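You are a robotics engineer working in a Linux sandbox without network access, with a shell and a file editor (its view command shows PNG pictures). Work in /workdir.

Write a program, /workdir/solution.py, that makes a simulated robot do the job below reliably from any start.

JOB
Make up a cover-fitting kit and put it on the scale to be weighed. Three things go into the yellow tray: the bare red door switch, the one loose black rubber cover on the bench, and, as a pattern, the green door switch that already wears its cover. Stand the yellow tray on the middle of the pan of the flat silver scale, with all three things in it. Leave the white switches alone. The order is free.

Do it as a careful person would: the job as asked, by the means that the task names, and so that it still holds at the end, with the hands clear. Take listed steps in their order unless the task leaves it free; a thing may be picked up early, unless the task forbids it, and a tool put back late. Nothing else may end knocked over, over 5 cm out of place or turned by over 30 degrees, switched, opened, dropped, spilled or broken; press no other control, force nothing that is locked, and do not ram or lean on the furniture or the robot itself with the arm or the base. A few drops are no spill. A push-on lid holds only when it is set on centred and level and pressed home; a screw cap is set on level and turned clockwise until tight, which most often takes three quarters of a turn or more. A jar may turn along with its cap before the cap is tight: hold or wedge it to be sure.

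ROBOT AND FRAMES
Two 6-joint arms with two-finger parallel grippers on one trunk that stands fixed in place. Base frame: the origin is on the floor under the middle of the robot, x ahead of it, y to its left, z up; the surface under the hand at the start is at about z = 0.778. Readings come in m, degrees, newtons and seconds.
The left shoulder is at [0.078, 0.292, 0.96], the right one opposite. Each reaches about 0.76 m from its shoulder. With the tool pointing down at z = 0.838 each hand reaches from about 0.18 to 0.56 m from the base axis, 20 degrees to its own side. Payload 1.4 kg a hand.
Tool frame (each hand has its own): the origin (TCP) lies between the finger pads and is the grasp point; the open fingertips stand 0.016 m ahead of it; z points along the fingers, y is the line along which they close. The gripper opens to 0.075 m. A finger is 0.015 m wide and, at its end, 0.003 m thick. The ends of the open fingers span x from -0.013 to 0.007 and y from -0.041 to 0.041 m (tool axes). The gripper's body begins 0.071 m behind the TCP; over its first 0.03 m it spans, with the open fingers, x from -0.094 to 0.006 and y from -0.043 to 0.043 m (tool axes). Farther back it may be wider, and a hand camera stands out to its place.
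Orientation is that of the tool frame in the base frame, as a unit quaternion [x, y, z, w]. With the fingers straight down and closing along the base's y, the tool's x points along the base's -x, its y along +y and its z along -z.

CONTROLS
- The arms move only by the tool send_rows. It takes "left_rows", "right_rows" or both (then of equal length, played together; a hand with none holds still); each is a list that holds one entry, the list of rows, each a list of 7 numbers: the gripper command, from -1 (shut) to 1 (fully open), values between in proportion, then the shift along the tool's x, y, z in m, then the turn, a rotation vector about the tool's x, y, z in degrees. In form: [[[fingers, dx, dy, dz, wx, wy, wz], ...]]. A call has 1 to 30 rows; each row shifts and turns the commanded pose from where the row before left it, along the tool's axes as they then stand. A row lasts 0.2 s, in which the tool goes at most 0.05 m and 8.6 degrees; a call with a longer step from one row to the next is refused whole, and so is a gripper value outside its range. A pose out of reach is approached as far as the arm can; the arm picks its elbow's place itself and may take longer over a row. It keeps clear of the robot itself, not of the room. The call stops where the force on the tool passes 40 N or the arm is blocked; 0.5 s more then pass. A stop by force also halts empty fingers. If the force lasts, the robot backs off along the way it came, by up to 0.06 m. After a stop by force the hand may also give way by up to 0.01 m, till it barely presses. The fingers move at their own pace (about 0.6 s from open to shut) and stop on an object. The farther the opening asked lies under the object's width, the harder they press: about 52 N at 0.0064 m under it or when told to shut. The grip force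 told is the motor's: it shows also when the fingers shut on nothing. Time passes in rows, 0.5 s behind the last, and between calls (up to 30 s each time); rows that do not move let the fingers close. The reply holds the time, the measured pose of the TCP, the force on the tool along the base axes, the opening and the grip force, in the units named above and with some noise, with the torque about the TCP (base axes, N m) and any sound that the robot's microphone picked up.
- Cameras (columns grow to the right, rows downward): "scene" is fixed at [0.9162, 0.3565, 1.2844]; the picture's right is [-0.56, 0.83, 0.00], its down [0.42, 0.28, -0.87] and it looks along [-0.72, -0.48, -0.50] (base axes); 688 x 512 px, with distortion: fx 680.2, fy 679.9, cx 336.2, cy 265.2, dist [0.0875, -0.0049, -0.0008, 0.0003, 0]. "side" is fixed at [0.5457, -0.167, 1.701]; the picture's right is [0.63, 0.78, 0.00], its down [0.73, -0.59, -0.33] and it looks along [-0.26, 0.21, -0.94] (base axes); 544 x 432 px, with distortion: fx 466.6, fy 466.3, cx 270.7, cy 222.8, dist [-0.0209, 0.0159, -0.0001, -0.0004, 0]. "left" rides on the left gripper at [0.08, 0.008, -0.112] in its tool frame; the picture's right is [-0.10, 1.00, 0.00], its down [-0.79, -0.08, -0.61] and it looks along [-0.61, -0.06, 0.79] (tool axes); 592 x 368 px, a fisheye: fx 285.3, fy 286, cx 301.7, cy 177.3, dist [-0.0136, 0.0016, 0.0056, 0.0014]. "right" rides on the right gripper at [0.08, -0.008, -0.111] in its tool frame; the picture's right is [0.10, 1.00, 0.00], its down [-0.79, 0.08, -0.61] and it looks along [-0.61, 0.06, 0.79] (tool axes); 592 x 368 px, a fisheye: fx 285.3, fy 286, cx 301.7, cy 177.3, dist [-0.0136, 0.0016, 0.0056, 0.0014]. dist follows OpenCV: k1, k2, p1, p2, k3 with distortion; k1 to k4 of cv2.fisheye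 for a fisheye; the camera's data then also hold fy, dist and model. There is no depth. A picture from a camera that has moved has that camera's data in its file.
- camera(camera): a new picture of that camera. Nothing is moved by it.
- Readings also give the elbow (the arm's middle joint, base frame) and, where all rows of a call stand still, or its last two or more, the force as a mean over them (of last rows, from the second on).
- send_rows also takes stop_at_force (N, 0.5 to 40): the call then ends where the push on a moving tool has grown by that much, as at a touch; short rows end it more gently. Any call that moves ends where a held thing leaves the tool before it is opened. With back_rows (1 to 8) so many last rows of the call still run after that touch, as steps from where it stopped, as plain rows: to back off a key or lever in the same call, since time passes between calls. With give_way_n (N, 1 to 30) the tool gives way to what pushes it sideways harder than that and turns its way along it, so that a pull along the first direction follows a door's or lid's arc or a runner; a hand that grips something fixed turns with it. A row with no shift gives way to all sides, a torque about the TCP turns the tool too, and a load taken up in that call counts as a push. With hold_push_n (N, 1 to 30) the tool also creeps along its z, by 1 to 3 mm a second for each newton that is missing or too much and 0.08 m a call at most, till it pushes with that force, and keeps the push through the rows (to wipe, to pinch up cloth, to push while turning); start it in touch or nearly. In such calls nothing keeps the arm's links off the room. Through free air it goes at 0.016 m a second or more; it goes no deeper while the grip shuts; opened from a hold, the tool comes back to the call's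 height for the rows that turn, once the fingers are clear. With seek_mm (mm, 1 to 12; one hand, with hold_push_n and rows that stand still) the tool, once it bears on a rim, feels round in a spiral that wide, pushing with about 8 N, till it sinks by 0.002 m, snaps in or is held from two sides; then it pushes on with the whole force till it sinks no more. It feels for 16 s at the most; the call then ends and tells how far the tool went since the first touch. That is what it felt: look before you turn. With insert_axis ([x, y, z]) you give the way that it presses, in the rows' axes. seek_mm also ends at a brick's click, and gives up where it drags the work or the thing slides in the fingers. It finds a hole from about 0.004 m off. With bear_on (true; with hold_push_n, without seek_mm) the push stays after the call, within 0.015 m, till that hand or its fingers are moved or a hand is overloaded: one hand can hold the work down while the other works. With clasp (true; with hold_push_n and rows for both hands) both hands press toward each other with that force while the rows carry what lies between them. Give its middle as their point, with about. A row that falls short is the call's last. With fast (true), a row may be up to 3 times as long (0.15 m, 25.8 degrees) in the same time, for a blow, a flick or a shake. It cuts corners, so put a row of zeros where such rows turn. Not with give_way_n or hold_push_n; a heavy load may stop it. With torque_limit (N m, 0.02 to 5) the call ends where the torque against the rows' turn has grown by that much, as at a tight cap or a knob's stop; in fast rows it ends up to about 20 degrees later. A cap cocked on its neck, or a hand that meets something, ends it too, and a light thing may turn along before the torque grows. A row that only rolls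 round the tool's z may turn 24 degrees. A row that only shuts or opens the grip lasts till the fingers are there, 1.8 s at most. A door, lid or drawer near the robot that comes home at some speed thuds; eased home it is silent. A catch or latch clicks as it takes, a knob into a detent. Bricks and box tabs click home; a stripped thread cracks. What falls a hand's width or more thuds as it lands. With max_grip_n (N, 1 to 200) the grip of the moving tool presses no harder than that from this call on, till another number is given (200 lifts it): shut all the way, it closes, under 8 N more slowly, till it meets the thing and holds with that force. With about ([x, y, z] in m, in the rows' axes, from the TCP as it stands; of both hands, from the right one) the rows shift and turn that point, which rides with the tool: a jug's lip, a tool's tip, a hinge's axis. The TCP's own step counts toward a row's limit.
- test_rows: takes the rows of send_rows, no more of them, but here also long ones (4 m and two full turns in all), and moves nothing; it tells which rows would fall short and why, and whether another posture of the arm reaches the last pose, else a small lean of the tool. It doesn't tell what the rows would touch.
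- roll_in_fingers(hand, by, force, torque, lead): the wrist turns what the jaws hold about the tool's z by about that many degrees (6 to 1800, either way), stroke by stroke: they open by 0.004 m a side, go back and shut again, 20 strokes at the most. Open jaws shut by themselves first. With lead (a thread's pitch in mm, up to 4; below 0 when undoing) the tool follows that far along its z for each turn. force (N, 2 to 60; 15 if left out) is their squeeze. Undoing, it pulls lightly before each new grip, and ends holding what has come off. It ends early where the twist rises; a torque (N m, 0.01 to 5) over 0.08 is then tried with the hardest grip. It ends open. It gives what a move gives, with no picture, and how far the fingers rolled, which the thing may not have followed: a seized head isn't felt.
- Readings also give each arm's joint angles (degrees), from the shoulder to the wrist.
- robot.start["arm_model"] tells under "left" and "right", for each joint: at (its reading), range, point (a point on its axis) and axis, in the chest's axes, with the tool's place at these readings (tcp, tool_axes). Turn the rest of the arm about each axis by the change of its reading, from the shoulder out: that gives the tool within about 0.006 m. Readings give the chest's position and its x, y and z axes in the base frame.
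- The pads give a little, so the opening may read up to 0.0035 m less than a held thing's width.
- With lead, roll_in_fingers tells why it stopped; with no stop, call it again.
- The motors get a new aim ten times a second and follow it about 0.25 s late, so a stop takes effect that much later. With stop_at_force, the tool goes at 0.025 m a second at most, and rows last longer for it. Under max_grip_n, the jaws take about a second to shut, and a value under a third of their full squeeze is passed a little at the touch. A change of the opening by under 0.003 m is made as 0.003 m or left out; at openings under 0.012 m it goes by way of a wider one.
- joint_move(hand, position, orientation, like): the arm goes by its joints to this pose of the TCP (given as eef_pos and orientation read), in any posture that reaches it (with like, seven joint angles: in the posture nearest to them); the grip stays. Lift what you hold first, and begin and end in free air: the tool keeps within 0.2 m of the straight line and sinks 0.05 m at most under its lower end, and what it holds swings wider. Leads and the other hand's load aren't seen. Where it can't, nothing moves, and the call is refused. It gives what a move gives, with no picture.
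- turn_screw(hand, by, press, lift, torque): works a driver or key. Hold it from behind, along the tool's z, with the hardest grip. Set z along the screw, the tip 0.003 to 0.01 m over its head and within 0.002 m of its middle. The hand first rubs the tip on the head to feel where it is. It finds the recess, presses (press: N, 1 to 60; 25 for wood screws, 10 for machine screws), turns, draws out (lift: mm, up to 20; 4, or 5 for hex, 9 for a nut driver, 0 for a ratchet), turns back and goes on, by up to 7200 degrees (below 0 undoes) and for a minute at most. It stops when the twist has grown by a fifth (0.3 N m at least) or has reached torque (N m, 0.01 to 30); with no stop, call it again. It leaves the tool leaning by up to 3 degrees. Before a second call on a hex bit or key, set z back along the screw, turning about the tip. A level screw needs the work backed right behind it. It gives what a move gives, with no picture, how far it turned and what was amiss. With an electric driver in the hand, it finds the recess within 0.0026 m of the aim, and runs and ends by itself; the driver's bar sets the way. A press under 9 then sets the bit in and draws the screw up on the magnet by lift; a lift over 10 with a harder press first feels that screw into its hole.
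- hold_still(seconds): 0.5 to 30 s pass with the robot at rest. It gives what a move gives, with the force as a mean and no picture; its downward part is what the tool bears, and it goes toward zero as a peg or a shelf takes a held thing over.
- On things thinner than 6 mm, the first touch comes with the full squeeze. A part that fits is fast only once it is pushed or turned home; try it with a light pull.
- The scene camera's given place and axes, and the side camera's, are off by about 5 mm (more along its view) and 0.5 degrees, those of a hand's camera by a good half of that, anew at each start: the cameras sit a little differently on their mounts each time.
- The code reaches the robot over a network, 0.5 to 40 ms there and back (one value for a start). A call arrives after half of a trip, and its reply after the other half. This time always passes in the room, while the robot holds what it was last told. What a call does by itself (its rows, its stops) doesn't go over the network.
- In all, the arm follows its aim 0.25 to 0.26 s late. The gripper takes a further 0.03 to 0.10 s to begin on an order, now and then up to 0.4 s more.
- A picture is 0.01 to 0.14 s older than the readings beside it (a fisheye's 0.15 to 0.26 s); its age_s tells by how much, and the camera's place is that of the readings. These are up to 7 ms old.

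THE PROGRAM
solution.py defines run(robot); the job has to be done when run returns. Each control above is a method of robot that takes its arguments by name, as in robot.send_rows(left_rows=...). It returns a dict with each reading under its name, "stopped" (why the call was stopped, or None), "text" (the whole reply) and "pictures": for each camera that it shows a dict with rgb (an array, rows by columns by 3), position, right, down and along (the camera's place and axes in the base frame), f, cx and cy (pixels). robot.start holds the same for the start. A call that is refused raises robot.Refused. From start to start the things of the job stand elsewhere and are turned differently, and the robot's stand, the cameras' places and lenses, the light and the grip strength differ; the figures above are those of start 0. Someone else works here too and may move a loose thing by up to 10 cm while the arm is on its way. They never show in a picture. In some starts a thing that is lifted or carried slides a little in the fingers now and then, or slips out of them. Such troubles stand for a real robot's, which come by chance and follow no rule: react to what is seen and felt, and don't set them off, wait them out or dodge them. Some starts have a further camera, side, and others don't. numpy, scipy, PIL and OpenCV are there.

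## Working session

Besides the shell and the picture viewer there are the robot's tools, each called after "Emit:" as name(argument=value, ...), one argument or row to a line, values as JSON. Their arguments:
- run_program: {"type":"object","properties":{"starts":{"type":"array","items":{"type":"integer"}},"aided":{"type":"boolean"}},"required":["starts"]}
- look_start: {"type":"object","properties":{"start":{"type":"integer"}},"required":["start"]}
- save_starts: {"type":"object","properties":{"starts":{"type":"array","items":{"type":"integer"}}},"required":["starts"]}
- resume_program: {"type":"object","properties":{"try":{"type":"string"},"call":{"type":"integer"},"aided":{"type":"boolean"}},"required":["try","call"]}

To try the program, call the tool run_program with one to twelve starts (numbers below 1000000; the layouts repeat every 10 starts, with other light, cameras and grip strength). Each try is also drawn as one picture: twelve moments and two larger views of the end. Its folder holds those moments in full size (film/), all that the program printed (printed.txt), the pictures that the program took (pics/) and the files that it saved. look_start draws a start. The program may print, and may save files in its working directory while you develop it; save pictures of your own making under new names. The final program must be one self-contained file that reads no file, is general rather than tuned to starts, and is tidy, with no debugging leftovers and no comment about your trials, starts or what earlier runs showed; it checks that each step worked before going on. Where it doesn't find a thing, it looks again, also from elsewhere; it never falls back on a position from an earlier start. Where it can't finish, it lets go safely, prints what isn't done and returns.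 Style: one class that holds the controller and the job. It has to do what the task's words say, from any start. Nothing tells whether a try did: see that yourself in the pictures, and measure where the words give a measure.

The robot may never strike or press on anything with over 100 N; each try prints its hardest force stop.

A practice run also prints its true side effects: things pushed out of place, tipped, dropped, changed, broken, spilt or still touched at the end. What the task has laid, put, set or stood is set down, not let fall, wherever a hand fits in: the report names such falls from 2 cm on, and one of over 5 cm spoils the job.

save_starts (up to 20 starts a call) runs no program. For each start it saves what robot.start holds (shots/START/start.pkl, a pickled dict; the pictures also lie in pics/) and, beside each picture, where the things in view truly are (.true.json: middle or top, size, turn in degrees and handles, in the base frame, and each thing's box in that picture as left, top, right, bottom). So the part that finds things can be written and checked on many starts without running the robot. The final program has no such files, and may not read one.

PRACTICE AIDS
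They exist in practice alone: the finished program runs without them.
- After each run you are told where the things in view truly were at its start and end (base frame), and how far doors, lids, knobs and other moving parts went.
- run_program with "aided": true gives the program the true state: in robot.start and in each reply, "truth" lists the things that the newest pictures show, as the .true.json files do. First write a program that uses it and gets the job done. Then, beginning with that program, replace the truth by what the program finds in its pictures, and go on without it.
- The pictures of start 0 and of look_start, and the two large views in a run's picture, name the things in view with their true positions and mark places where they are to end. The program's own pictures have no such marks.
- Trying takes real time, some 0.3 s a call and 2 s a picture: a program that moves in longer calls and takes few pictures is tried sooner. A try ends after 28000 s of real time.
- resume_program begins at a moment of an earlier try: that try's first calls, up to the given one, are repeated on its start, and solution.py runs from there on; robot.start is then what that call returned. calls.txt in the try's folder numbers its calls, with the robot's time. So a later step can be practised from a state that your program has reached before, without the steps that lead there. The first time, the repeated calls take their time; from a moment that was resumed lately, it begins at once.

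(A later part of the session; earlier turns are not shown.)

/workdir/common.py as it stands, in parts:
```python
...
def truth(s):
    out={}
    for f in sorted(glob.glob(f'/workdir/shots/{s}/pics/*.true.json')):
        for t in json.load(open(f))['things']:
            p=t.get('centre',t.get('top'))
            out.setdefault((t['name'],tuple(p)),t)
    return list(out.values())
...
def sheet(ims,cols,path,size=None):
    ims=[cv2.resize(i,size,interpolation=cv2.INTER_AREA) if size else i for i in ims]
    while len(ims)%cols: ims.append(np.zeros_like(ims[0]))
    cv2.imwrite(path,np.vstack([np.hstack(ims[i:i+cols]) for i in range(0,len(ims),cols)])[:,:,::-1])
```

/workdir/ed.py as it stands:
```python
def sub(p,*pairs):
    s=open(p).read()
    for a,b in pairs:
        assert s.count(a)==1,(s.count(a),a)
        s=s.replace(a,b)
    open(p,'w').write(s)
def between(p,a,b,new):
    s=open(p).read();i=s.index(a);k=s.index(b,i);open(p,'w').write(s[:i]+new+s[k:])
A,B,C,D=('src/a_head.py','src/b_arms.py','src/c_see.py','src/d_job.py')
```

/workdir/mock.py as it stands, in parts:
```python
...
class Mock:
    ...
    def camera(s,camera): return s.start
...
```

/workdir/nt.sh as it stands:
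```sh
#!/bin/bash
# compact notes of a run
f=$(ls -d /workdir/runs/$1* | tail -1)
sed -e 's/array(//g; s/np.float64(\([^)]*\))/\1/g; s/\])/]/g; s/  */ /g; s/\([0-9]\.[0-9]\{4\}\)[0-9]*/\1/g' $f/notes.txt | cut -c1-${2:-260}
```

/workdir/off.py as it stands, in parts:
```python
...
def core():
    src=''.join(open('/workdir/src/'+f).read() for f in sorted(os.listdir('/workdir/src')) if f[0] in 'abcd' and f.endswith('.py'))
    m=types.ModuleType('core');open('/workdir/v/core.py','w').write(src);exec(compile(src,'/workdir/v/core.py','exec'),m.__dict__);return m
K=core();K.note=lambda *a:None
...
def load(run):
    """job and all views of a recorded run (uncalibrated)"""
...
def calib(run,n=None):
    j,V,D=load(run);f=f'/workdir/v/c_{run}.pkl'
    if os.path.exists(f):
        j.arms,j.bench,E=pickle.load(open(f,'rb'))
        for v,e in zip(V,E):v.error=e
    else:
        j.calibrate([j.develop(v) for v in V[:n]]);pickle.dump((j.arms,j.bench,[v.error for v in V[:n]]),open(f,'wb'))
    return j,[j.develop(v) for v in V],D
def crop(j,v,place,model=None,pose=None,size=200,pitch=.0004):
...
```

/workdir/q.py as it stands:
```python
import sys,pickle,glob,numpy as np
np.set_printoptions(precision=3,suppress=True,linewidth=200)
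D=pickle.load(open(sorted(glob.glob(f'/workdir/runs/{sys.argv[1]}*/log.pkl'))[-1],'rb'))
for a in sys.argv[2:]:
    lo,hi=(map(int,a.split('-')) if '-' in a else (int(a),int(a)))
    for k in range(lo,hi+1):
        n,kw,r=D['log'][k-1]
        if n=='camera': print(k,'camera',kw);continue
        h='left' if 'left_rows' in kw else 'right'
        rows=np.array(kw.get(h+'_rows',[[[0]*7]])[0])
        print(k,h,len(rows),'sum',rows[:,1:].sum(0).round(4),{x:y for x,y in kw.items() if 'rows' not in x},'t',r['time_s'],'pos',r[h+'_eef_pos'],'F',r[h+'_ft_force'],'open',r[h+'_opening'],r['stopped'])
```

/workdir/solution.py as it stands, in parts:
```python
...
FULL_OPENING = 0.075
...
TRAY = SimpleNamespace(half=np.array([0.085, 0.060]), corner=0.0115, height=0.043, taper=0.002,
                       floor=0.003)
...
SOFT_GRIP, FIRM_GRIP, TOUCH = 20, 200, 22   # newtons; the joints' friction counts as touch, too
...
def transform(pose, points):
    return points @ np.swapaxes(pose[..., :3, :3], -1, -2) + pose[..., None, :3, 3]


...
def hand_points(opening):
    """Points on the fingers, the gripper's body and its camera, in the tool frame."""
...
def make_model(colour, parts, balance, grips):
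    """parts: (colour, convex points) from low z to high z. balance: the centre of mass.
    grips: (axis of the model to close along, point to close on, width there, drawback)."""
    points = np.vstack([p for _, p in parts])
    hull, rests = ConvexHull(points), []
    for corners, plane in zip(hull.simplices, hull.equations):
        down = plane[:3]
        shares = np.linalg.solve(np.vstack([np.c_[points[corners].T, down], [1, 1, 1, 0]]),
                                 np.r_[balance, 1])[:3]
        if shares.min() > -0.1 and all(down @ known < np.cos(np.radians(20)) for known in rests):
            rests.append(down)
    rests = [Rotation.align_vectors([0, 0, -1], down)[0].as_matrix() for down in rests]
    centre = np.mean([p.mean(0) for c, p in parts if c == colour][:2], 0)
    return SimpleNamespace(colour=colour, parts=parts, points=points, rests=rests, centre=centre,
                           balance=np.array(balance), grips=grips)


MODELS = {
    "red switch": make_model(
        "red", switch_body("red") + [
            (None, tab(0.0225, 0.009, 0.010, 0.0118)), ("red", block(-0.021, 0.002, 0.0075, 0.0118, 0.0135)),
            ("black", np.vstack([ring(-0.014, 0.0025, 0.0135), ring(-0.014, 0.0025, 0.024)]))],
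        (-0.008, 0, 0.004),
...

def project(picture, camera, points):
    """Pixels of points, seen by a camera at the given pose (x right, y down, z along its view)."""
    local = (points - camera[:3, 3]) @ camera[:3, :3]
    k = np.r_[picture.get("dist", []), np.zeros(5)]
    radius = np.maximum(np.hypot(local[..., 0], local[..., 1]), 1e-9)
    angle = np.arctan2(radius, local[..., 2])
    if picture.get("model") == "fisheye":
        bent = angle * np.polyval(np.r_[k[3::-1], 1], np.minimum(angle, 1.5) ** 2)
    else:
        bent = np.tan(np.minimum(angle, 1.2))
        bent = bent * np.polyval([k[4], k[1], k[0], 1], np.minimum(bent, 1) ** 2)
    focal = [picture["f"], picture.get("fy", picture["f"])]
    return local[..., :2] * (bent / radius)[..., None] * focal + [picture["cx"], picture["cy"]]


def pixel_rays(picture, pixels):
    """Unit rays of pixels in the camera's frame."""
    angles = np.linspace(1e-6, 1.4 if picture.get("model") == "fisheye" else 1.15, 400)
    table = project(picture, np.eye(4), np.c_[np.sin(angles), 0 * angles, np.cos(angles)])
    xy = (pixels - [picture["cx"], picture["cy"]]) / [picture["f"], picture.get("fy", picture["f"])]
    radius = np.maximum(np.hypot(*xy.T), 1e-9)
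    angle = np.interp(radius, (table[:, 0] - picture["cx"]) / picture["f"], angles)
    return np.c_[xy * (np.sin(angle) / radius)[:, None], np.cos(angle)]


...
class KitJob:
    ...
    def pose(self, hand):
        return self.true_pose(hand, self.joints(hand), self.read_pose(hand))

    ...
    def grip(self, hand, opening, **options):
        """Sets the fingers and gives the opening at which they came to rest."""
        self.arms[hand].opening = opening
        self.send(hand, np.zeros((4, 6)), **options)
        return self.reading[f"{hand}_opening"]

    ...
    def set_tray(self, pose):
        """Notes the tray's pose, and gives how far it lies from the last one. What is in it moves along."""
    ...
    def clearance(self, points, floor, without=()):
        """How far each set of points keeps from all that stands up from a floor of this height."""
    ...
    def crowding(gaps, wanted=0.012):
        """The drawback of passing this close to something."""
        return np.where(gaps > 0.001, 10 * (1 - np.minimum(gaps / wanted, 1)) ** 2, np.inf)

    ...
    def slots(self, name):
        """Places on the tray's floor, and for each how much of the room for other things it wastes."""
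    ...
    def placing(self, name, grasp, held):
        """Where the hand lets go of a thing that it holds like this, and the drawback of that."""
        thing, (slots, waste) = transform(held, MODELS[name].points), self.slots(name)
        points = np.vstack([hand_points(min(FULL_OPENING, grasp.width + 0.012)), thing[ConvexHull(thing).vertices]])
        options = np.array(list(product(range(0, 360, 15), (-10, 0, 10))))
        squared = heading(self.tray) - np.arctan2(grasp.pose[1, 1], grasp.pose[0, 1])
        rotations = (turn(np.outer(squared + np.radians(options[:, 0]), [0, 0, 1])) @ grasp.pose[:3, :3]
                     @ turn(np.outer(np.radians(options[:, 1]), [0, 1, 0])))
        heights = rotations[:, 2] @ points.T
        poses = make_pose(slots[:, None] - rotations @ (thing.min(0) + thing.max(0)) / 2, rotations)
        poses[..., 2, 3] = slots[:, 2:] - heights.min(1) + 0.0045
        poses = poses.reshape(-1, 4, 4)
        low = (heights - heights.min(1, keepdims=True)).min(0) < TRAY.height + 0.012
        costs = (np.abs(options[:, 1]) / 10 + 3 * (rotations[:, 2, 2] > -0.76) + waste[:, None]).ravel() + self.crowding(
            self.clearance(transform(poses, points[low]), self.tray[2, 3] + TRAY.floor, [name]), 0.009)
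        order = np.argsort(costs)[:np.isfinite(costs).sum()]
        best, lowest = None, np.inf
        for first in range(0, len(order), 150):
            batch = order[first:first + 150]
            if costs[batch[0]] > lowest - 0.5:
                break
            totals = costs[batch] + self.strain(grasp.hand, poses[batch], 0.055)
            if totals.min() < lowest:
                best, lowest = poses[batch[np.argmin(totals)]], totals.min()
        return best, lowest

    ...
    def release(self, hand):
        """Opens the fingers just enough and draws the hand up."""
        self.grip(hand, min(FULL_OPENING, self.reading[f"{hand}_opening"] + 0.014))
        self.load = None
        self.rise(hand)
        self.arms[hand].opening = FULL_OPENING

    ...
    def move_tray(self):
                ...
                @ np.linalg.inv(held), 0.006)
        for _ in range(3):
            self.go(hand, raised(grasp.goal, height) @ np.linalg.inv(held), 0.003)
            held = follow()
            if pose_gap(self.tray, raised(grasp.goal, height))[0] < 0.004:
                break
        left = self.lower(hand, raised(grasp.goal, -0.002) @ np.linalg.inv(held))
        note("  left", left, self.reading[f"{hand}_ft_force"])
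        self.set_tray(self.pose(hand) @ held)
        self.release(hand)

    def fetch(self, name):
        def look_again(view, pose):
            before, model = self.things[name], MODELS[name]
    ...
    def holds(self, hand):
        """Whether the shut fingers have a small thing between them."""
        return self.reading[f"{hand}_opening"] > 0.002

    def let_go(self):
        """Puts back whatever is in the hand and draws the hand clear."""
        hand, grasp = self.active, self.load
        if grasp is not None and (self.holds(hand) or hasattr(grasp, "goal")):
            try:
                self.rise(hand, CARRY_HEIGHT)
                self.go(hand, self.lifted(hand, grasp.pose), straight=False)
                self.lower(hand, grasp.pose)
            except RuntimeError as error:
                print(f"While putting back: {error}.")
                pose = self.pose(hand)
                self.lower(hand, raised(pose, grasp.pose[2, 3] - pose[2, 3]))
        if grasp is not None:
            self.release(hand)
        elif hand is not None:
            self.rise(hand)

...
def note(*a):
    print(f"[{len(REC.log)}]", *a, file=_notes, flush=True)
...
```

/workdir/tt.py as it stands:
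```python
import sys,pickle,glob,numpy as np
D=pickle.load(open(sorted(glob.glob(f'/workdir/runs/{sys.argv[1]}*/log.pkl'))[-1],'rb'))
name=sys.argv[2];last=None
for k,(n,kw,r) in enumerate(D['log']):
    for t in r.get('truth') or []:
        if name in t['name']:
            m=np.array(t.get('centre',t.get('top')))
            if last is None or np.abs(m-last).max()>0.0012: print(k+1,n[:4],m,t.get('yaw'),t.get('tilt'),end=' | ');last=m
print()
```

```bash
cd /workdir && ./nt.sh 009_start34 190 | grep -v ' fit \|button' | head -70; echo; python tt.py 009_start34 green;  python tt.py 009_start34 'new rubber'; python tt.py 009_start21 'red master'; python tt.py 009_start21 'yellow'
```

```text
[34] calibration [0.432 0.111 0.775] [0, 1, 2, 3, 4, 5, 6, 7, 8, 9, 10, 11, 12, 13, 14, 15] 0.5946
[34] stock ('tray', ([0.437, 0.112, 0.779], 91, 0.5)) ('scale', ([ 0.431, -0.137, 0.778], 0, 0.0)) ('red switch', ([0.575, 0.052, 0.786], -90, 86.3)) ('green switch', ([0.342, 0.091, 0.787],
[34] grasp tray right [0.434 0.029 0.814] [ 0.251 -0.001 -0.968] [-0.009 1. -0.004] 1.0
[37] moved 0.0027
[40] moved 0.0024
[44] left -0.0018 [-0. -0. -0.002] [-7.4, -6.1, 0.1]
[45] shut 0.0023
[48] in hand ([-0.001, -0. , 0.002], [ 0.054, -0.732, 0.023])
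[51] in hand ([-0., -0., 0.], [-0.182, 0.398, 0.241])
[56] left 0.0040 [0.2, -0.2, 5.6]
[67] inspect [1.0, 1.0, 1.0, 1.0] [ 0.279 -0.187 1.036]
[67] stock ('tray', ([ 0.446, -0.136, 0.795], 90, 0.4)) ('scale', ([ 0.432, -0.138, 0.778], 0, 0.0)) ('red switch', ([0.575, 0.052, 0.786], -90, 86.3)) ('green switch', ([0.342, 0.091, 0.787
[67] grasp red switch left [0.56 0.052 0.795] [ 0.423 -0.003 -0.906] [0.007 1. 0. ] 1.5
[73] moved 0.0012
[75] moved 0.0014
[79] left 0.0019 [ 0.002 -0. 0.002] [-7.3, 3.4, -0.5]
[80] shut 0.0442 16.9
[82] place [ 0.446 -0.082 0.821] [ 0.001 -0.423 -0.906] [ 1. 0.002 -0. ]
[85] tray moved 0.0025 0.0442
[93] left -0.0024 [-0.003 0.001 -0.002] [3.2, -1.4, 1.1] 0.0442
[106] inspect [1.0, 1.0, 1.0, 1.0] [ 0.328 -0.162 1.016]
[106] stock ('tray', ([ 0.446, -0.136, 0.796], 90, 0.7)) ('scale', ([ 0.432, -0.139, 0.778], 0, 0.0)) ('red switch', ([ 0.44 , -0.093, 0.807], -179, 86.3)) ('green switch', ([0.342, 0.091, 0
[106] grasp green switch right [0.329 0.091 0.795] [ 0.174 0.004 -0.985] [-0.02 1. -0. ] 0.1
[109] moved 0.0011
[111] moved 0.0028
[115] left 0.0017 [0.002 0. 0.002] [0.5, 4.2, 3.3]
[116] shut 0.0492 16.3
[118] place [ 0.414 -0.166 0.822] [ 0.174 -0.001 -0.985] [ 0.004 1. -0. ]
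[121] tray moved 0.0022 0.0492
[128] left -0.0001 [-0. -0. -0.] [0.0, 0.6, 1.6] 0.0492
[139] inspect [1.0, 1.0, 1.0, 1.0] [ 0.329 -0.166 1.015]
[139] stock ('tray', ([ 0.446, -0.136, 0.795], 90, 0.7)) ('scale', ([ 0.431, -0.138, 0.778], 0, 0.0)) ('red switch', ([ 0.441, -0.092, 0.807], -179, 86.3)) ('green switch', ([ 0.424, -0.167,
[139] grasp rubber cover right [ 0.314 -0.002 0.795] [ 0.264 0.217 -0.94 ] [-0.634 0.773 0. ] 0.7
[142] moved 0.0014
[145] moved 0.0020
[149] left 0.0010 [-0. 0.001 0.001] [-2.1, -0.9, 2.6]
[150] shut 0.0218 16.4
[152] place [ 0.458 -0.144 0.821] [ 0.171 0.296 -0.94 ] [-0.865 0.501 0. ]
[155] tray moved 0.0020 0.0218
[161] left -0.0012 [-0.004 -0.001 -0.001] [1.0, -0.2, 1.3] 0.0218
[172] inspect [1.0, 1.0, 1.0, 1.0] [ 0.328 -0.165 1.018]
[172] stock ('tray', ([ 0.446, -0.136, 0.795], 90, 0.7)) ('scale', ([ 0.431, -0.139, 0.778], 0, 0.0)) ('red switch', ([ 0.44 , -0.092, 0.806], -179, 86.3)) ('green switch', ([ 0.422, -0.168,

1 send [0.341 0.086 0.789] -90.0 90 | 117 send [0.338 0.082 0.852] -90.0 89 | 118 send [0.338 0.081 0.871] -90.0 89 | 119 send [ 0.422 -0.166  0.878] -91.0 90 | 120 send [ 0.419 -0.167  0.873] -90.0 90 | 122 send [ 0.42  -0.169  0.874] -90.0 90 | 123 send [ 0.422 -0.169  0.873] -90.0 90 | 124 send [ 0.427 -0.169  0.86 ] -91.0 90 | 125 send [ 0.422 -0.17   0.843] -90.0 90 | 126 send [ 0.423 -0.17   0.831] -90.0 90 | 127 send [ 0.423 -0.17   0.821] -91.0 90 | 128 send [ 0.422 -0.171  0.817] -91.0 90 | 129 send [ 0.422 -0.171  0.811] -91.0 90 | 159 send [ 0.424 -0.171  0.809] -91.0 79 | 160 send [ 0.428 -0.17   0.813] -90.0 57 | 161 send [ 0.419 -0.171  0.809] -68.0 79 | 
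1 send [0.321 0.001 0.786] 39.0 0 | 150 send [0.319 0.002 0.786] 39.0 1 | 151 send [ 0.319 -0.001  0.859] 39.0 1 | 152 send [ 0.319 -0.001  0.87 ] 39.0 1 | 153 send [ 0.456 -0.138  0.876] 60.0 2 | 154 send [ 0.456 -0.14   0.869] 60.0 1 | 156 send [ 0.458 -0.142  0.864] 60.0 1 | 157 send [ 0.461 -0.141  0.853] 60.0 2 | 158 send [ 0.459 -0.141  0.835] 60.0 2 | 159 send [ 0.457 -0.142  0.823] 60.0 1 | 160 send [ 0.462 -0.141  0.822] 60.0 2 | 161 send [ 0.454 -0.144  0.808] 60.0 0 | 
1 send [ 0.572 -0.004  0.788] -90.0 85 | 113 send [ 0.567 -0.007  0.8  ] -90.0 84 | 114 send [ 0.569 -0.006  0.832] -90.0 84 | 115 send [ 0.555 -0.015  0.869] -90.0 84 | 116 send [ 0.429 -0.134  0.871] 20.0 85 | 118 send [ 0.429 -0.115  0.874] 19.0 85 | 120 send [ 0.435 -0.127  0.873] 19.0 85 | 121 send [ 0.431 -0.132  0.872] 19.0 85 | 123 send [ 0.428 -0.119  0.872] 19.0 85 | 125 send [ 0.432 -0.128  0.868] 19.0 85 | 126 send [ 0.427 -0.131  0.854] 19.0 85 | 127 send [ 0.431 -0.13   0.84 ] 19.0 85 | 128 send [ 0.431 -0.131  0.826] 19.0 85 | 129 send [ 0.431 -0.131  0.821] 19.0 85 | 130 send [ 0.429 -0.132  0.813] 19.0 85 | 131 send [ 0.43  -0.132  0.808] 19.0 85 | 132 send [ 0.428 -0.132  0.808] 18.0 85 | 
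1 send [0.469 0.097 0.802] 89.0 1 | 46 send [0.462 0.093 0.822] 89.0 1 | 47 send [0.466 0.096 0.841] 89.0 1 | 49 send [0.47  0.098 0.856] 89.0 2 | 50 send [0.468 0.097 0.846] 89.0 1 | 51 send [ 0.442 -0.185  0.83 ] 91.0 2 | 52 send [ 0.44  -0.182  0.84 ] 92.0 0 | 54 send [ 0.442 -0.18   0.832] 93.0 2 | 55 send [ 0.442 -0.18   0.826] 94.0 3 | 56 send [ 0.44  -0.18   0.822] 94.0 2 | 59 send [ 0.439 -0.181  0.818] 94.0 0 | 81 send [ 0.432 -0.184  0.83 ] 94.0 2 | 82 send [ 0.437 -0.181  0.841] 94.0 0 | 85 send [ 0.441 -0.184  0.844] 93.0 1 | 87 send [ 0.446 -0.185  0.837] 92.0 1 | 88 send [ 0.443 -0.187  0.832] 92.0 1 | 89 send [ 0.443 -0.187  0.824] 93.0 0 | 90 send [ 0.443 -0.188  0.819] 92.0 0 | 
```

```bash
cd /workdir && export OMP_NUM_THREADS=1 && python - <<'E'
from off import *
from common import truth, sheet
for t in truth(0):
    if 'master' in t['name'] or 'new rubber' in t['name']: print(t)
j,V,D=calib('009_start34',16)
ims=[]
for v in V:
    if v.call in range(130,173):
        ims.append(crop(j,v,np.array([.44,-.15,.805]),size=380,pitch=.0004));cv2.putText(ims[-1],str(v.call),(5,20),0,.6,(255,0,0),2)
sheet(ims,4,'v/a.png')
E
python q.py 009_start34 156-163
```

```text
{'name': 'red master switch', 'centre': [0.572, 0.046, 0.788], 'size': [0.045, 0.018, 0.028], 'yaw': -90.0, 'tilt': 85, 'foot_top_z': [0.778, 0.798], 'box': [238, 211, 256, 226]}
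{'name': 'new rubber cover', 'centre': [0.268, 0.062, 0.786], 'size': [0.05, 0.022, 0.015], 'yaw': 112.0, 'tilt': 0, 'foot_top_z': [0.778, 0.793], 'box': [195, 33, 234, 64]}
{'name': 'green master switch', 'centre': [0.341, 0.086, 0.789], 'size': [0.045, 0.018, 0.028], 'yaw': -90.0, 'tilt': 90, 'foot_top_z': [0.78, 0.798], 'box': [236, 93, 258, 109]}
156 right 2 sum [ 0.003 -0.002  0.006  0.143 -0.049  0.03 ] {} t 245.1 pos [0.4559, -0.1495, 0.874] F [-1.6, 0.1, 1.4] open 0.0218 None
157 right 5 sum [ 0.005  0.001  0.014  0.232 -0.254 -0.142] {'stop_at_force': 22} t 246.7 pos [0.458, -0.1488, 0.8628] F [0.0, -0.5, 1.8] open 0.0218 None
158 right 6 sum [ 0.007  0.003  0.016 -0.292  0.482  0.096] {'stop_at_force': 22} t 248.4 pos [0.4564, -0.1493, 0.8446] F [-1.7, -0.4, 1.6] open 0.0218 None
159 right 4 sum [ 0.004  0.002  0.011 -0.227  0.4    0.144] {'stop_at_force': 22} t 249.7 pos [0.4544, -0.1497, 0.8334] F [0.3, 0.8, 0.8] open 0.0218 None
160 right 4 sum [ 0.002  0.     0.009  0.062 -0.115  0.143] {'stop_at_force': 22} t 251.1 pos [0.4587, -0.1477, 0.8313] F [0.2, 0.5, 2.8] open 0.0218 None
161 right 4 sum [ 0.005  0.003  0.005 -0.72   0.875  0.48 ] {'stop_at_force': 22} t 252.4 pos [0.4506, -0.1504, 0.8183] F [1.0, -0.2, 1.3] open 0.0218 None
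162 right 4 sum [0. 0. 0. 0. 0. 0.] {} t 253.9 pos [0.4505, -0.1504, 0.8182] F [-0.3, -0.1, 1.8] open 0.0356 None
163 right 7 sum [-0.022 -0.    -0.072 -0.001  0.     0.   ] {} t 255.8 pos [0.4479, -0.1515, 0.8793] F [-1.4, -0.4, -1.3] open 0.0356 None
```

View /workdir/v/a.png

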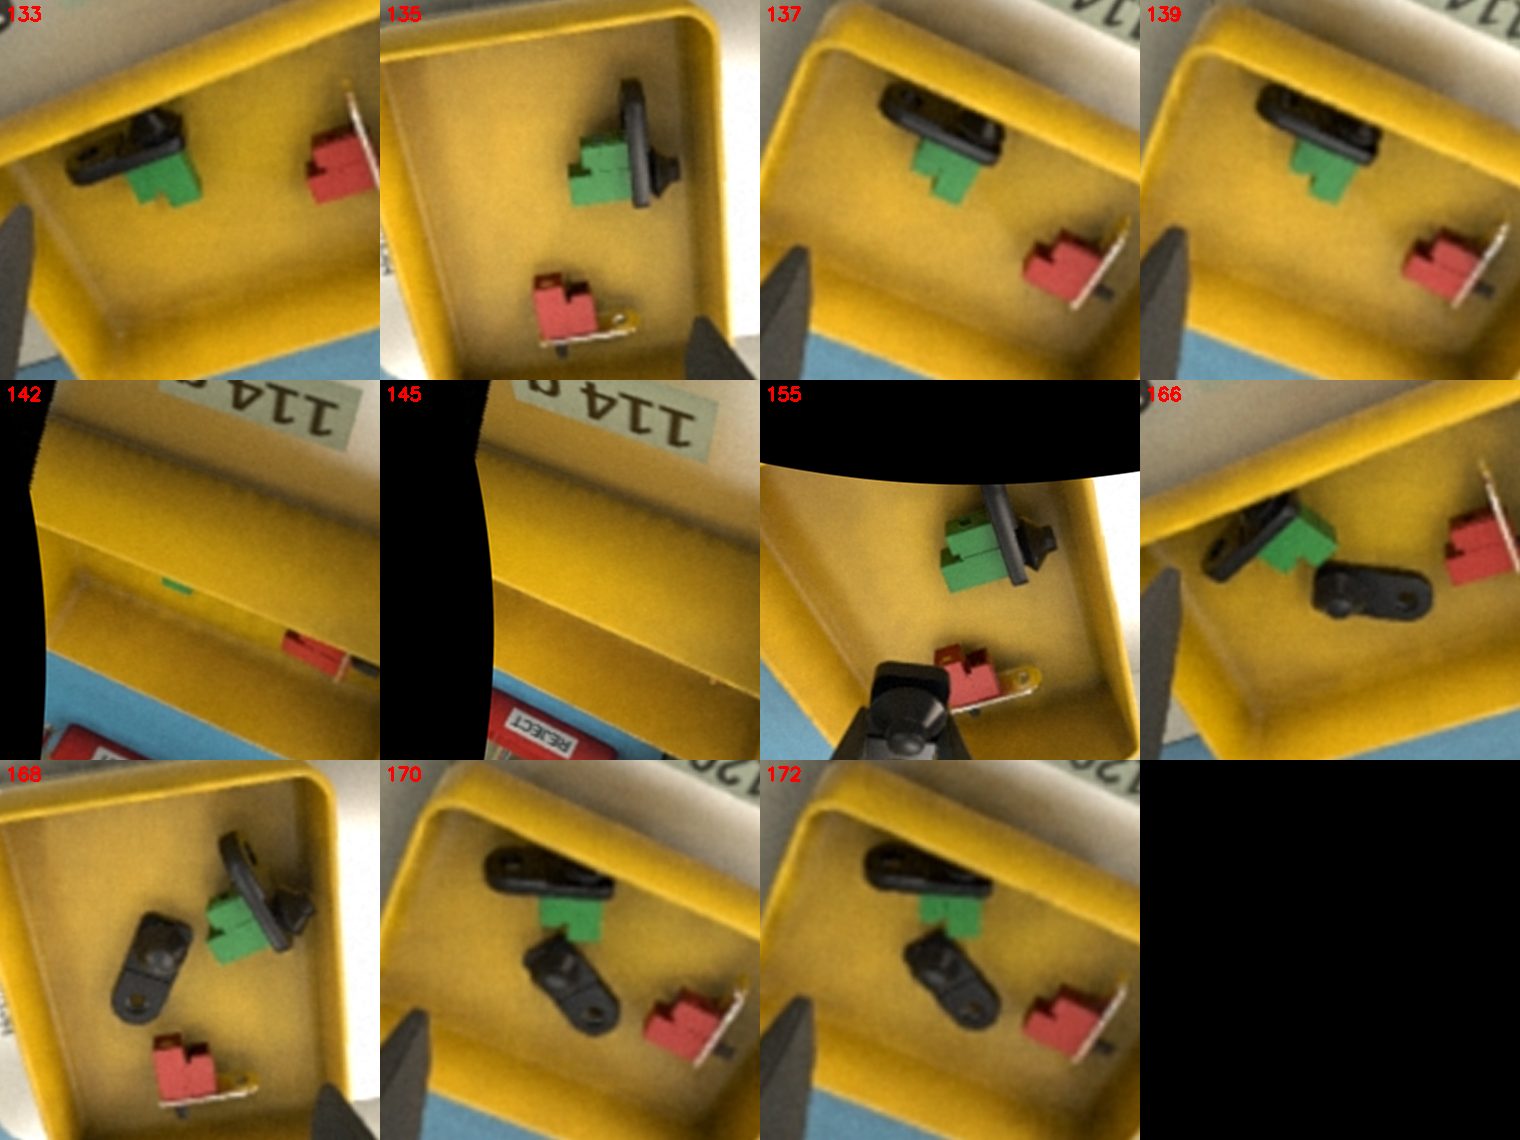

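```bash
cd /workdir && python q.py 009_start13 45-61 | cut -c1-230; grep -h " shut " runs/00[6-9]*/notes.txt | awk '{print $3}' | sort | uniq -c | head -12; python - <<'E'
import pickle
D=pickle.load(open('/workdir/runs/009_start13/log.pkl','rb'))
print(D['log'][47][2]['text'])
E
```

```text
45 right 2 sum [-0.001  0.001  0.002 -0.004 -0.269  0.054] {'stop_at_force': 22} t 71.8 pos [0.4646, -0.006, 0.8128] F [-5.4, -4.2, -0.5] open 0.0295 None
46 right 4 sum [0. 0. 0. 0. 0. 0.] {'max_grip_n': 200} t 73.3 pos [0.465, -0.0059, 0.813] F [-5.9, -4.7, 0.6] open 0.0023 None
47 right 5 sum [-0.01  -0.001 -0.039 -0.213 -0.263  0.197] {} t 74.9 pos [0.4602, -0.0105, 0.8362] F [-0.7, 0.6, -1.9] open 0.0023 None
48 right 3 sum [-0.009  0.004 -0.016 -1.444 -1.987  0.59 ] {} t 76.6 pos [0.4667, -0.0055, 0.8581] F [-0.4, 0.2, -0.4] open 0.0 stopped in row 3 (right hand): the held thing left the tool; the commanded pose is now the measured on
49 right 3 sum [-0.006  0.    -0.021 -0.004 -0.     0.001] {} t 77.7 pos [0.4663, -0.006, 0.8771] F [-0.3, -0.3, -0.3] open 0.0 None
50 right 2 sum [ 0.    -0.    -0.004  0.1    0.411 -0.075] {} t 78.7 pos [0.4655, -0.0063, 0.8818] F [-2.1, -2.7, -1.2] open 0.0 None
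51 right 4 sum [ 0.003 -0.     0.011  0.118  0.192  0.038] {'stop_at_force': 22} t 80.0 pos [0.4653, -0.0061, 0.8715] F [1.8, 2.9, 0.5] open 0.0 None
52 right 6 sum [ 0.004 -0.     0.016  0.118  0.191  0.038] {'stop_at_force': 22} t 81.7 pos [0.4667, -0.0052, 0.8627] F [-0.1, 0.4, 1.6] open 0.0 None
53 right 4 sum [ 0.003 -0.001  0.007  0.545  0.542 -0.249] {'stop_at_force': 22} t 83.0 pos [0.4655, -0.005, 0.8548] F [-0.5, 0.2, 0.7] open 0.0 None
54 right 5 sum [ 0.004 -0.001  0.013  0.117  0.077  0.039] {'stop_at_force': 22} t 84.5 pos [0.4648, -0.0061, 0.842] F [-0.5, 0.4, 1.3] open 0.0 None
55 right 5 sum [ 0.003 -0.     0.013  0.003 -0.036  0.053] {'stop_at_force': 22} t 86.1 pos [0.4654, -0.0063, 0.829] F [-1.4, -1.0, 1.4] open 0.0 None
56 right 4 sum [ 0.003  0.     0.009 -0.013 -0.151 -0.06 ] {'stop_at_force': 22} t 87.4 pos [0.465, -0.0061, 0.8209] F [0.3, 0.4, 1.5] open 0.0 None
57 right 3 sum [ 0.001 -0.     0.006  0.102  0.076 -0.075] {'stop_at_force': 22} t 88.5 pos [0.4655, -0.006, 0.8149] F [0.1, -0.1, 1.0] open 0.0 None
58 right 4 sum [0. 0. 0. 0. 0. 0.] {} t 90.0 pos [0.4656, -0.0059, 0.814] F [1.0, -0.4, 1.8] open 0.014 None
59 right 7 sum [-0.021 -0.    -0.079 -0.006  0.001  0.002] {} t 92.0 pos [0.4627, -0.0083, 0.8799] F [-0.8, -0.2, -1.3] open 0.014 None
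60 right 3 sum [ 0.009 -0.01  -0.018 -0.003  0.001  0.001] {} t 93.1 pos [0.4528, -0.0156, 0.8977] F [6.3, 3.9, 1.6] open 0.014 None
61 right 14 sum [ 0.19  -0.355 -0.079  0.584 15.652  2.812] {} t 96.4 pos [0.2383, -0.358, 0.9884] F [2.2, 0.6, 2.3] open 0.075 None
      3 0.0022
      8 0.0023
     12 0.0024
      1 0.0214
      1 0.0217
      5 0.0218
      1 0.0219
      4 0.022
      3 0.0221
      1 0.0437
      2 0.0439
      3 0.044
time_s: 76.6
left_eef_pos: [0.2521, 0.361, 0.9879]
left_orientation: [0.006, 1.0, -0.006, 0.006]
left_ft_force: [0.9, -1.0, 0.0]
left_wrist_torque: [0.01, 0.0, -0.02]
left_opening: 0.075
left_grip_force: 0.0
left_joint angles: [-15.0, -6.6, 0.0, 108.9, 77.3, 89.1, -15.6]
left_elbow: [0.05, 0.2971, 1.222]
right_eef_pos: [0.4667, -0.0055, 0.8581]
right_orientation: [0.007, 0.991, 0.0, 0.132]
right_ft_force: [-0.4, 0.2, -0.4]
right_wrist_torque: [-0.04, 0.0, 0.0]
right_opening: 0.0
right_grip_force: 44.3
right_joint angles: [36.0, 54.0, 0.0, 52.6, 61.1, 98.9, 35.8]
right_elbow: [0.249, -0.1631, 1.1151]
right joints allow a turn about the tool's z of: [80.0, -160.0]
chest position: [0.0001, -0.0001, 0.9599]
chest axes: [[1.0, 0.0, 0.0], [0.0, 1.0, 0.0], [0.0, 0.0, 1.0]]
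stopped in row 3 (right hand): the held thing left the tool; the commanded pose is now the measured one
```

```bash
cd /workdir && python - <<'E'
import pickle,glob
for f in sorted(glob.glob('shots/*/start.pkl')):
    s=pickle.load(open(f,'rb'));p=s['pictures']
    print(f.split('/')[1],[(p[h].get('model'),p[h]['rgb'].shape[:2],round(p[h]['f'])) for h in('left','right')],list(p))
E
grep -n '"light"\|note(' src/*.py | cut -c1-120; awk 'length>120{print FILENAME": "FNR": "length}' src/*.py
```

```text
0 [('fisheye', (368, 592), 285), ('fisheye', (368, 592), 285)] ['scene', 'right', 'left', 'side']
1 [('fisheye', (368, 592), 285), ('fisheye', (368, 592), 285)] ['scene', 'right', 'left', 'side']
10 [('fisheye', (368, 592), 285), ('fisheye', (368, 592), 285)] ['scene', 'right', 'left', 'side']
11 [('fisheye', (368, 592), 285), ('fisheye', (368, 592), 285)] ['scene', 'right', 'left', 'side']
12 [('fisheye', (368, 592), 285), ('fisheye', (368, 592), 285)] ['scene', 'right', 'left', 'side']
13 [('fisheye', (368, 592), 285), ('fisheye', (368, 592), 285)] ['scene', 'right', 'left', 'side']
14 [('fisheye', (368, 592), 285), ('fisheye', (368, 592), 285)] ['scene', 'right', 'left', 'side']
15 [('fisheye', (368, 592), 285), ('fisheye', (368, 592), 285)] ['scene', 'right', 'left', 'side']
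16 [('fisheye', (368, 592), 285), ('fisheye', (368, 592), 285)] ['scene', 'right', 'left', 'side']
17 [('fisheye', (368, 592), 285), ('fisheye', (368, 592), 285)] ['scene', 'right', 'left', 'side']
18 [('fisheye', (368, 592), 285), ('fisheye', (368, 592), 285)] ['scene', 'right', 'left', 'side']
19 [('fisheye', (368, 592), 285), ('fisheye', (368, 592), 285)] ['scene', 'right', 'left', 'side']
2 [('fisheye', (368, 592), 285), ('fisheye', (368, 592), 285)] ['scene', 'right', 'left', 'side']
3 [('fisheye', (368, 592), 285), ('fisheye', (368, 592), 285)] ['scene', 'right', 'left', 'side']
4 [('fisheye', (368, 592), 285), ('fisheye', (368, 592), 285)] ['scene', 'right', 'left', 'side']
5 [('fisheye', (368, 592), 285), ('fisheye', (368, 592), 285)] ['scene', 'right', 'left', 'side']
6 [('fisheye', (368, 592), 285), ('fisheye', (368, 592), 285)] ['scene', 'right', 'left', 'side']
7 [('fisheye', (368, 592), 285), ('fisheye', (368, 592), 285)] ['scene', 'right', 'left', 'side']
8 [('fisheye', (368, 592), 285), ('fisheye', (368, 592), 285)] ['scene', 'right', 'left', 'side']
9 [('fisheye', (368, 592), 285), ('fisheye', (368, 592), 285)] ['scene', 'right', 'left', 'side']
src/a_head.py:269:            "yellowness": (r + g) / 2 - b, "light": high}
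src/c_see.py:159:        note('calibration', None if tray is None else tray[:3, 3], seen, agreeing)
src/c_see.py:288:            note("   button", darkness[cell], cell)
src/c_see.py:439:                note("   fit", name, place, round(match, 2), unmoved, None if pose is None else (pose[:
src/d_job.py:48:        note("stock", *[(k, None if p is None else (p[:3, 3], round(np.degrees(heading(p))), round(lean(
src/d_job.py:74:            note("inspect", tray is not None and [round(self.tray_share(tray, [view], 20), 2) for view i
src/d_job.py:223:            note("grasp", what, hand, grasp.pose[:3, 3], grasp.pose[:3, 2], grasp.pose[:3, 1], round(gr
src/d_job.py:232:            note("  moved", moved)
src/d_job.py:238:            note("  moved", moved)
src/d_job.py:242:            note("  left", left, (self.pose(hand) - grasp.pose)[:3, 3], self.reading[f"{hand}_ft_force"
src/d_job.py:279:            note("  in hand", None if seen is None else ((seen - expected)[:3, 3], np.degrees(turn_vect
src/d_job.py:289:        note("  shut", self.grip(hand, 0, max_grip_n=FIRM_GRIP))
src/d_job.py:301:        note("  left", left, self.reading[f"{hand}_ft_force"])
src/d_job.py:320:        note("  shut", opening, self.reading[f"{hand}_grip_force"])
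src/d_job.py:328:            note("  place", goal[:3, 3], goal[:3, 2], goal[:3, 1])
src/d_job.py:332:            note("  tray moved", moved, self.reading[f"{hand}_opening"])
src/d_job.py:338:        note("  left", left, (self.pose(hand) - goal)[:3, 3], self.reading[f"{hand}_ft_force"], self.re
src/d_job.py:400:                note(f"Setback with the {part}: {error}.")
src/c_see.py: 439: 163
src/d_job.py: 48: 183
src/d_job.py: 74: 137
src/d_job.py: 163: 121
src/d_job.py: 279: 143
src/d_job.py: 338: 128
```

```bash
cd /workdir && python - <<'E'
from ed import *
between(A,'def project(picture','def pixel_rays','''def project(picture, camera, points):
    """Pixels of points in a hand's fisheye camera at the given pose (x right, y down, z along its view)."""
    local = (points - camera[:3, 3]) @ camera[:3, :3]
    radius = np.maximum(np.hypot(local[..., 0], local[..., 1]), 1e-9)
    angle = np.arctan2(radius, local[..., 2])
    bent = angle * np.polyval(np.r_[picture["dist"][::-1], 1], np.minimum(angle, 1.5) ** 2)
    focal, centre = [picture["f"], picture["fy"]], [picture["cx"], picture["cy"]]
    return local[..., :2] * (bent / radius)[..., None] * focal + centre


''')
sub(A,('1.4 if picture.get("model") == "fisheye" else 1.15','1.4'),
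 ('[picture["f"], picture.get("fy", picture["f"])]','[picture["f"], picture["fy"]]'),
 (', "light": high}','}'),
 ('''    centre = np.mean([p.mean(0) for c, p in parts if c == colour][:2], 0)
    return SimpleNamespace(colour=colour, parts=parts, points=points, rests=rests, centre=centre,
                           balance=np.array(balance), grips=grips)''',
 '''    centre = np.mean([p.mean(0) for c, p in parts if c == colour][:2], 0)
    edges = points[hull.simplices[:, [0, 1, 1, 2, 2, 0]].reshape(-1, 2)]
    halfway = edges[np.linalg.norm(edges[:, 0] - edges[:, 1], axis=1) > 0.025].mean(1)
    outline = np.vstack([points[hull.vertices], np.unique(halfway.round(3), axis=0)])
    return SimpleNamespace(colour=colour, parts=parts, points=points, outline=outline, rests=rests,
                           centre=centre, balance=np.array(balance), grips=grips)'''))
sub(D,('''        thing, (slots, waste) = transform(held, MODELS[name].points), self.slots(name)
        points = np.vstack([hand_points(min(FULL_OPENING, grasp.width + 0.012)), thing[ConvexHull(thing).vertices]])
''','''        thing, (slots, waste) = transform(held, MODELS[name].outline), self.slots(name)
        points = np.vstack([hand_points(min(FULL_OPENING, grasp.width + 0.012)), thing])
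'''),
('''        costs = (np.abs(options[:, 1]) / 10 + 3 * (rotations[:, 2, 2] > -0.76) + waste[:, None]).ravel() + self.crowding(
            self.clearance(transform(poses, points[low]), self.tray[2, 3] + TRAY.floor, [name]), 0.009)
''','''        gaps = self.clearance(transform(poses, points[low]), self.tray[2, 3] + TRAY.floor, [name])
        costs = ((np.abs(options[:, 1]) / 10 + 3 * (rotations[:, 2, 2] > -0.76) + waste[:, None]).ravel()
                 + self.crowding(gaps, 0.009) + 0.25 * self.crowding(gaps, 0.025))
'''),
('''        note("  shut", self.grip(hand, 0, max_grip_n=FIRM_GRIP))
''','''        self.grip(hand, 0, max_grip_n=FIRM_GRIP)
        note("  shut", self.reading[f"{hand}_opening"])
        if not self.holds(hand):
            raise RuntimeError("the fingers missed the tray's wall")
'''),
('''        self.set_tray(self.pose(hand) @ held)
        self.release(hand)
''','''        self.set_tray(self.pose(hand) @ held)
        if left > 0.015:
            raise RuntimeError("the tray did not get down to the pan")
        self.release(hand)
'''),
('''        """Whether the shut fingers have a small thing between them."""
        return self.reading[f"{hand}_opening"] > 0.002''','''        """Whether the shut fingers have something between them."""
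        return self.reading[f"{hand}_opening"] > 0.001'''),
('if grasp is not None and (self.holds(hand) or hasattr(grasp, "goal")):','if grasp is not None and self.holds(hand):'))
E
python - <<'E'
import pickle
s=pickle.load(open('/workdir/shots/0/start.pkl','rb'));p=s['pictures']['left'];print({k:(type(v),v) for k,v in p.items() if k!='rgb'})
E
cat > build.py <<'E'
import sys,os,re
src=''.join(open('/workdir/src/'+f).read() for f in sorted(os.listdir('/workdir/src')) if f[0] in 'abcd' and f.endswith('.py'))
if not sys.argv[1:]: src=re.sub(r'(?m)^ *note\(.*\n','',src)
for f in sys.argv[1:]: src+=open(f).read()
open('/workdir/solution.py','w').write(src)
E
export OMP_NUM_THREADS=1; python -c "
from off import *
print([len(m.outline) for m in K.MODELS.values()])"; python t8.py 0 1 2 3 4 5 6 7 8 9 | cut -c1-170 | awk '{ if ($2=="tray") next; print $1,$2,$3, $(NF-8),$(NF-7),$(NF-6),$(NF-5),$(NF-4),$(NF-3),$(NF-2),$(NF-1),$NF}'
```

```text
{'position': (<class 'numpy.ndarray'>, array([0.2007, 0.1875, 1.1447])), 'right': (<class 'numpy.ndarray'>, array([ 0.1018,  0.9947, -0.0091])), 'down': (<class 'numpy.ndarray'>, array([ 0.7864, -0.0748,  0.6132])), 'along': (<class 'numpy.ndarray'>, array([ 0.6093, -0.0696, -0.7899])), 'f': (<class 'float'>, 285.3), 'cx': (<class 'float'>, 301.7), 'cy': (<class 'float'>, 177.3), 'fy': (<class 'float'>, 286.0), 'dist': (<class 'numpy.ndarray'>, array([-0.0136,  0.0016,  0.0056,  0.0014])), 'model': (<class 'str'>, 'fisheye'), 'age_s': (<class 'float'>, 0.206)}
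[61, 69, 56]
red s l tilt 35 yaw -90 5.1 [-0.034 0. ] 3.2
green r [0.329 tilt 5 yaw -90 6.2 [0.022 0. ] 4.9
rubbe r [0.265 tilt 5 yaw 90 1.1 [0.059 0. ] 1.6
red s r tilt 30 yaw -90 2.5 [-0.056 0. ] 3.0
green r [0.329 ] tilt 5 yaw 90 6.0 [-0. 0.] 6.5
rubbe r [ tilt 5 yaw 90 1.2 [ 0.046 -0.009] 1.4
red s l ] tilt 35 yaw -30 7.7 [-0.013 0.012] 2.6
green r [0.377 tilt 15 yaw -90 4.3 [0.052 0. ] 4.2
rubbe r [0.335 0.825] tilt 10 yaw 90 5.7 [-0.053 -0.018] 1.9
red s l tilt 35 yaw -90 5.1 [0.034 0. ] 3.2
green r [0.329 tilt 5 yaw -90 6.2 [-0.022 0. ] 4.6
rubbe r [0.258 tilt 5 yaw 90 1.1 [-0.059 0. ] 1.5
red s l tilt 35 yaw -90 5.1 [0.034 0. ] 3.2
green r [0.329 tilt 5 yaw -90 6.2 [-0.022 0. ] 4.8
rubbe r [0.319 tilt 5 yaw 90 1.1 [-0.059 0. ] 1.7
red s l tilt 20 yaw -90 3.4 [-0.041 0. ] 2.1
green r [0.327 15 yaw -90 6.4 [ 0.06 -0. ] 5.5
rubbe r [0.301 tilt 5 yaw 90 0.9 [0.007 0. ] 1.8
red s l tilt 35 yaw -90 5.1 [-0.034 0. ] 3.2
green r [0.329 tilt 5 yaw -90 6.2 [0.022 0. ] 5.0
rubbe r [0.29 tilt 15 yaw -90 1.5 [0.054 0. ] 1.5
red s l tilt 35 yaw -90 5.1 [-0.034 0. ] 3.1
green r [0.329 tilt 5 yaw -90 6.2 [0.022 0. ] 4.7
rubbe r [ tilt 5 yaw 90 1.1 [0.059 0. ] 1.7
red s l tilt 35 yaw -90 5.1 [-0.034 0. ] 3.1
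green r [0.329 tilt 5 yaw -90 6.2 [0.022 0. ] 4.7
rubbe r [0.278 tilt 5 yaw 90 1.1 [0.059 0. ] 1.6
red s l tilt 35 yaw -30 7.7 [ 0.013 -0.012] 2.6
green r [0.377 tilt 15 yaw -90 4.3 [-0.052 0. ] 4.7
rubbe r [ ] tilt 5 yaw -0 1.9 [0.03 0.035] 1.9
```

View /workdir/v/a.png

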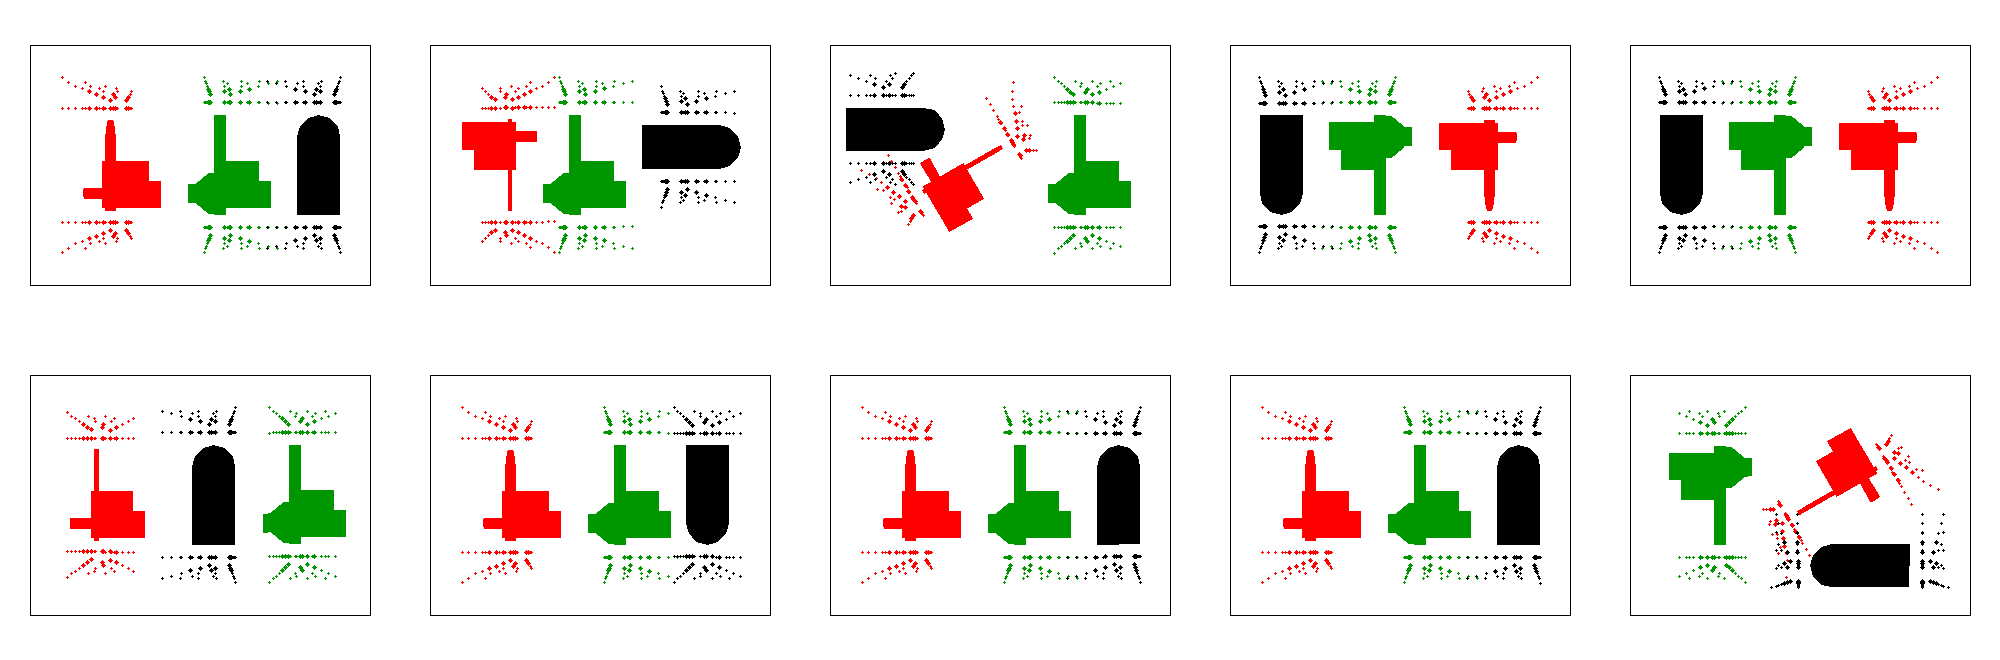

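```bash
cd /workdir && export OMP_NUM_THREADS=1; python - <<'E'
from ed import *
sub(D,('0.25 * self.crowding(gaps, 0.025))','self.crowding(gaps, 0.03) * (0.05 if waste.any() else 0.3))'))
E
python t8.py 0 1 2 3 4 5 6 7 8 9 | cut -c1-170 | awk '{ if ($2=="tray") next; printf "%s ", $0 ~ /None/ ? "NONE" : $NF}'
```

```text
3.0 4.2 1.7 2.7 5.4 1.6 2.1 2.9 1.7 2.8 4.6 2.0 3.0 4.7 2.0 1.4 5.7 2.3 3.2 5.7 2.0 3.2 4.8 2.1 3.2 5.0 1.9 2.7 4.4 1.7 
```

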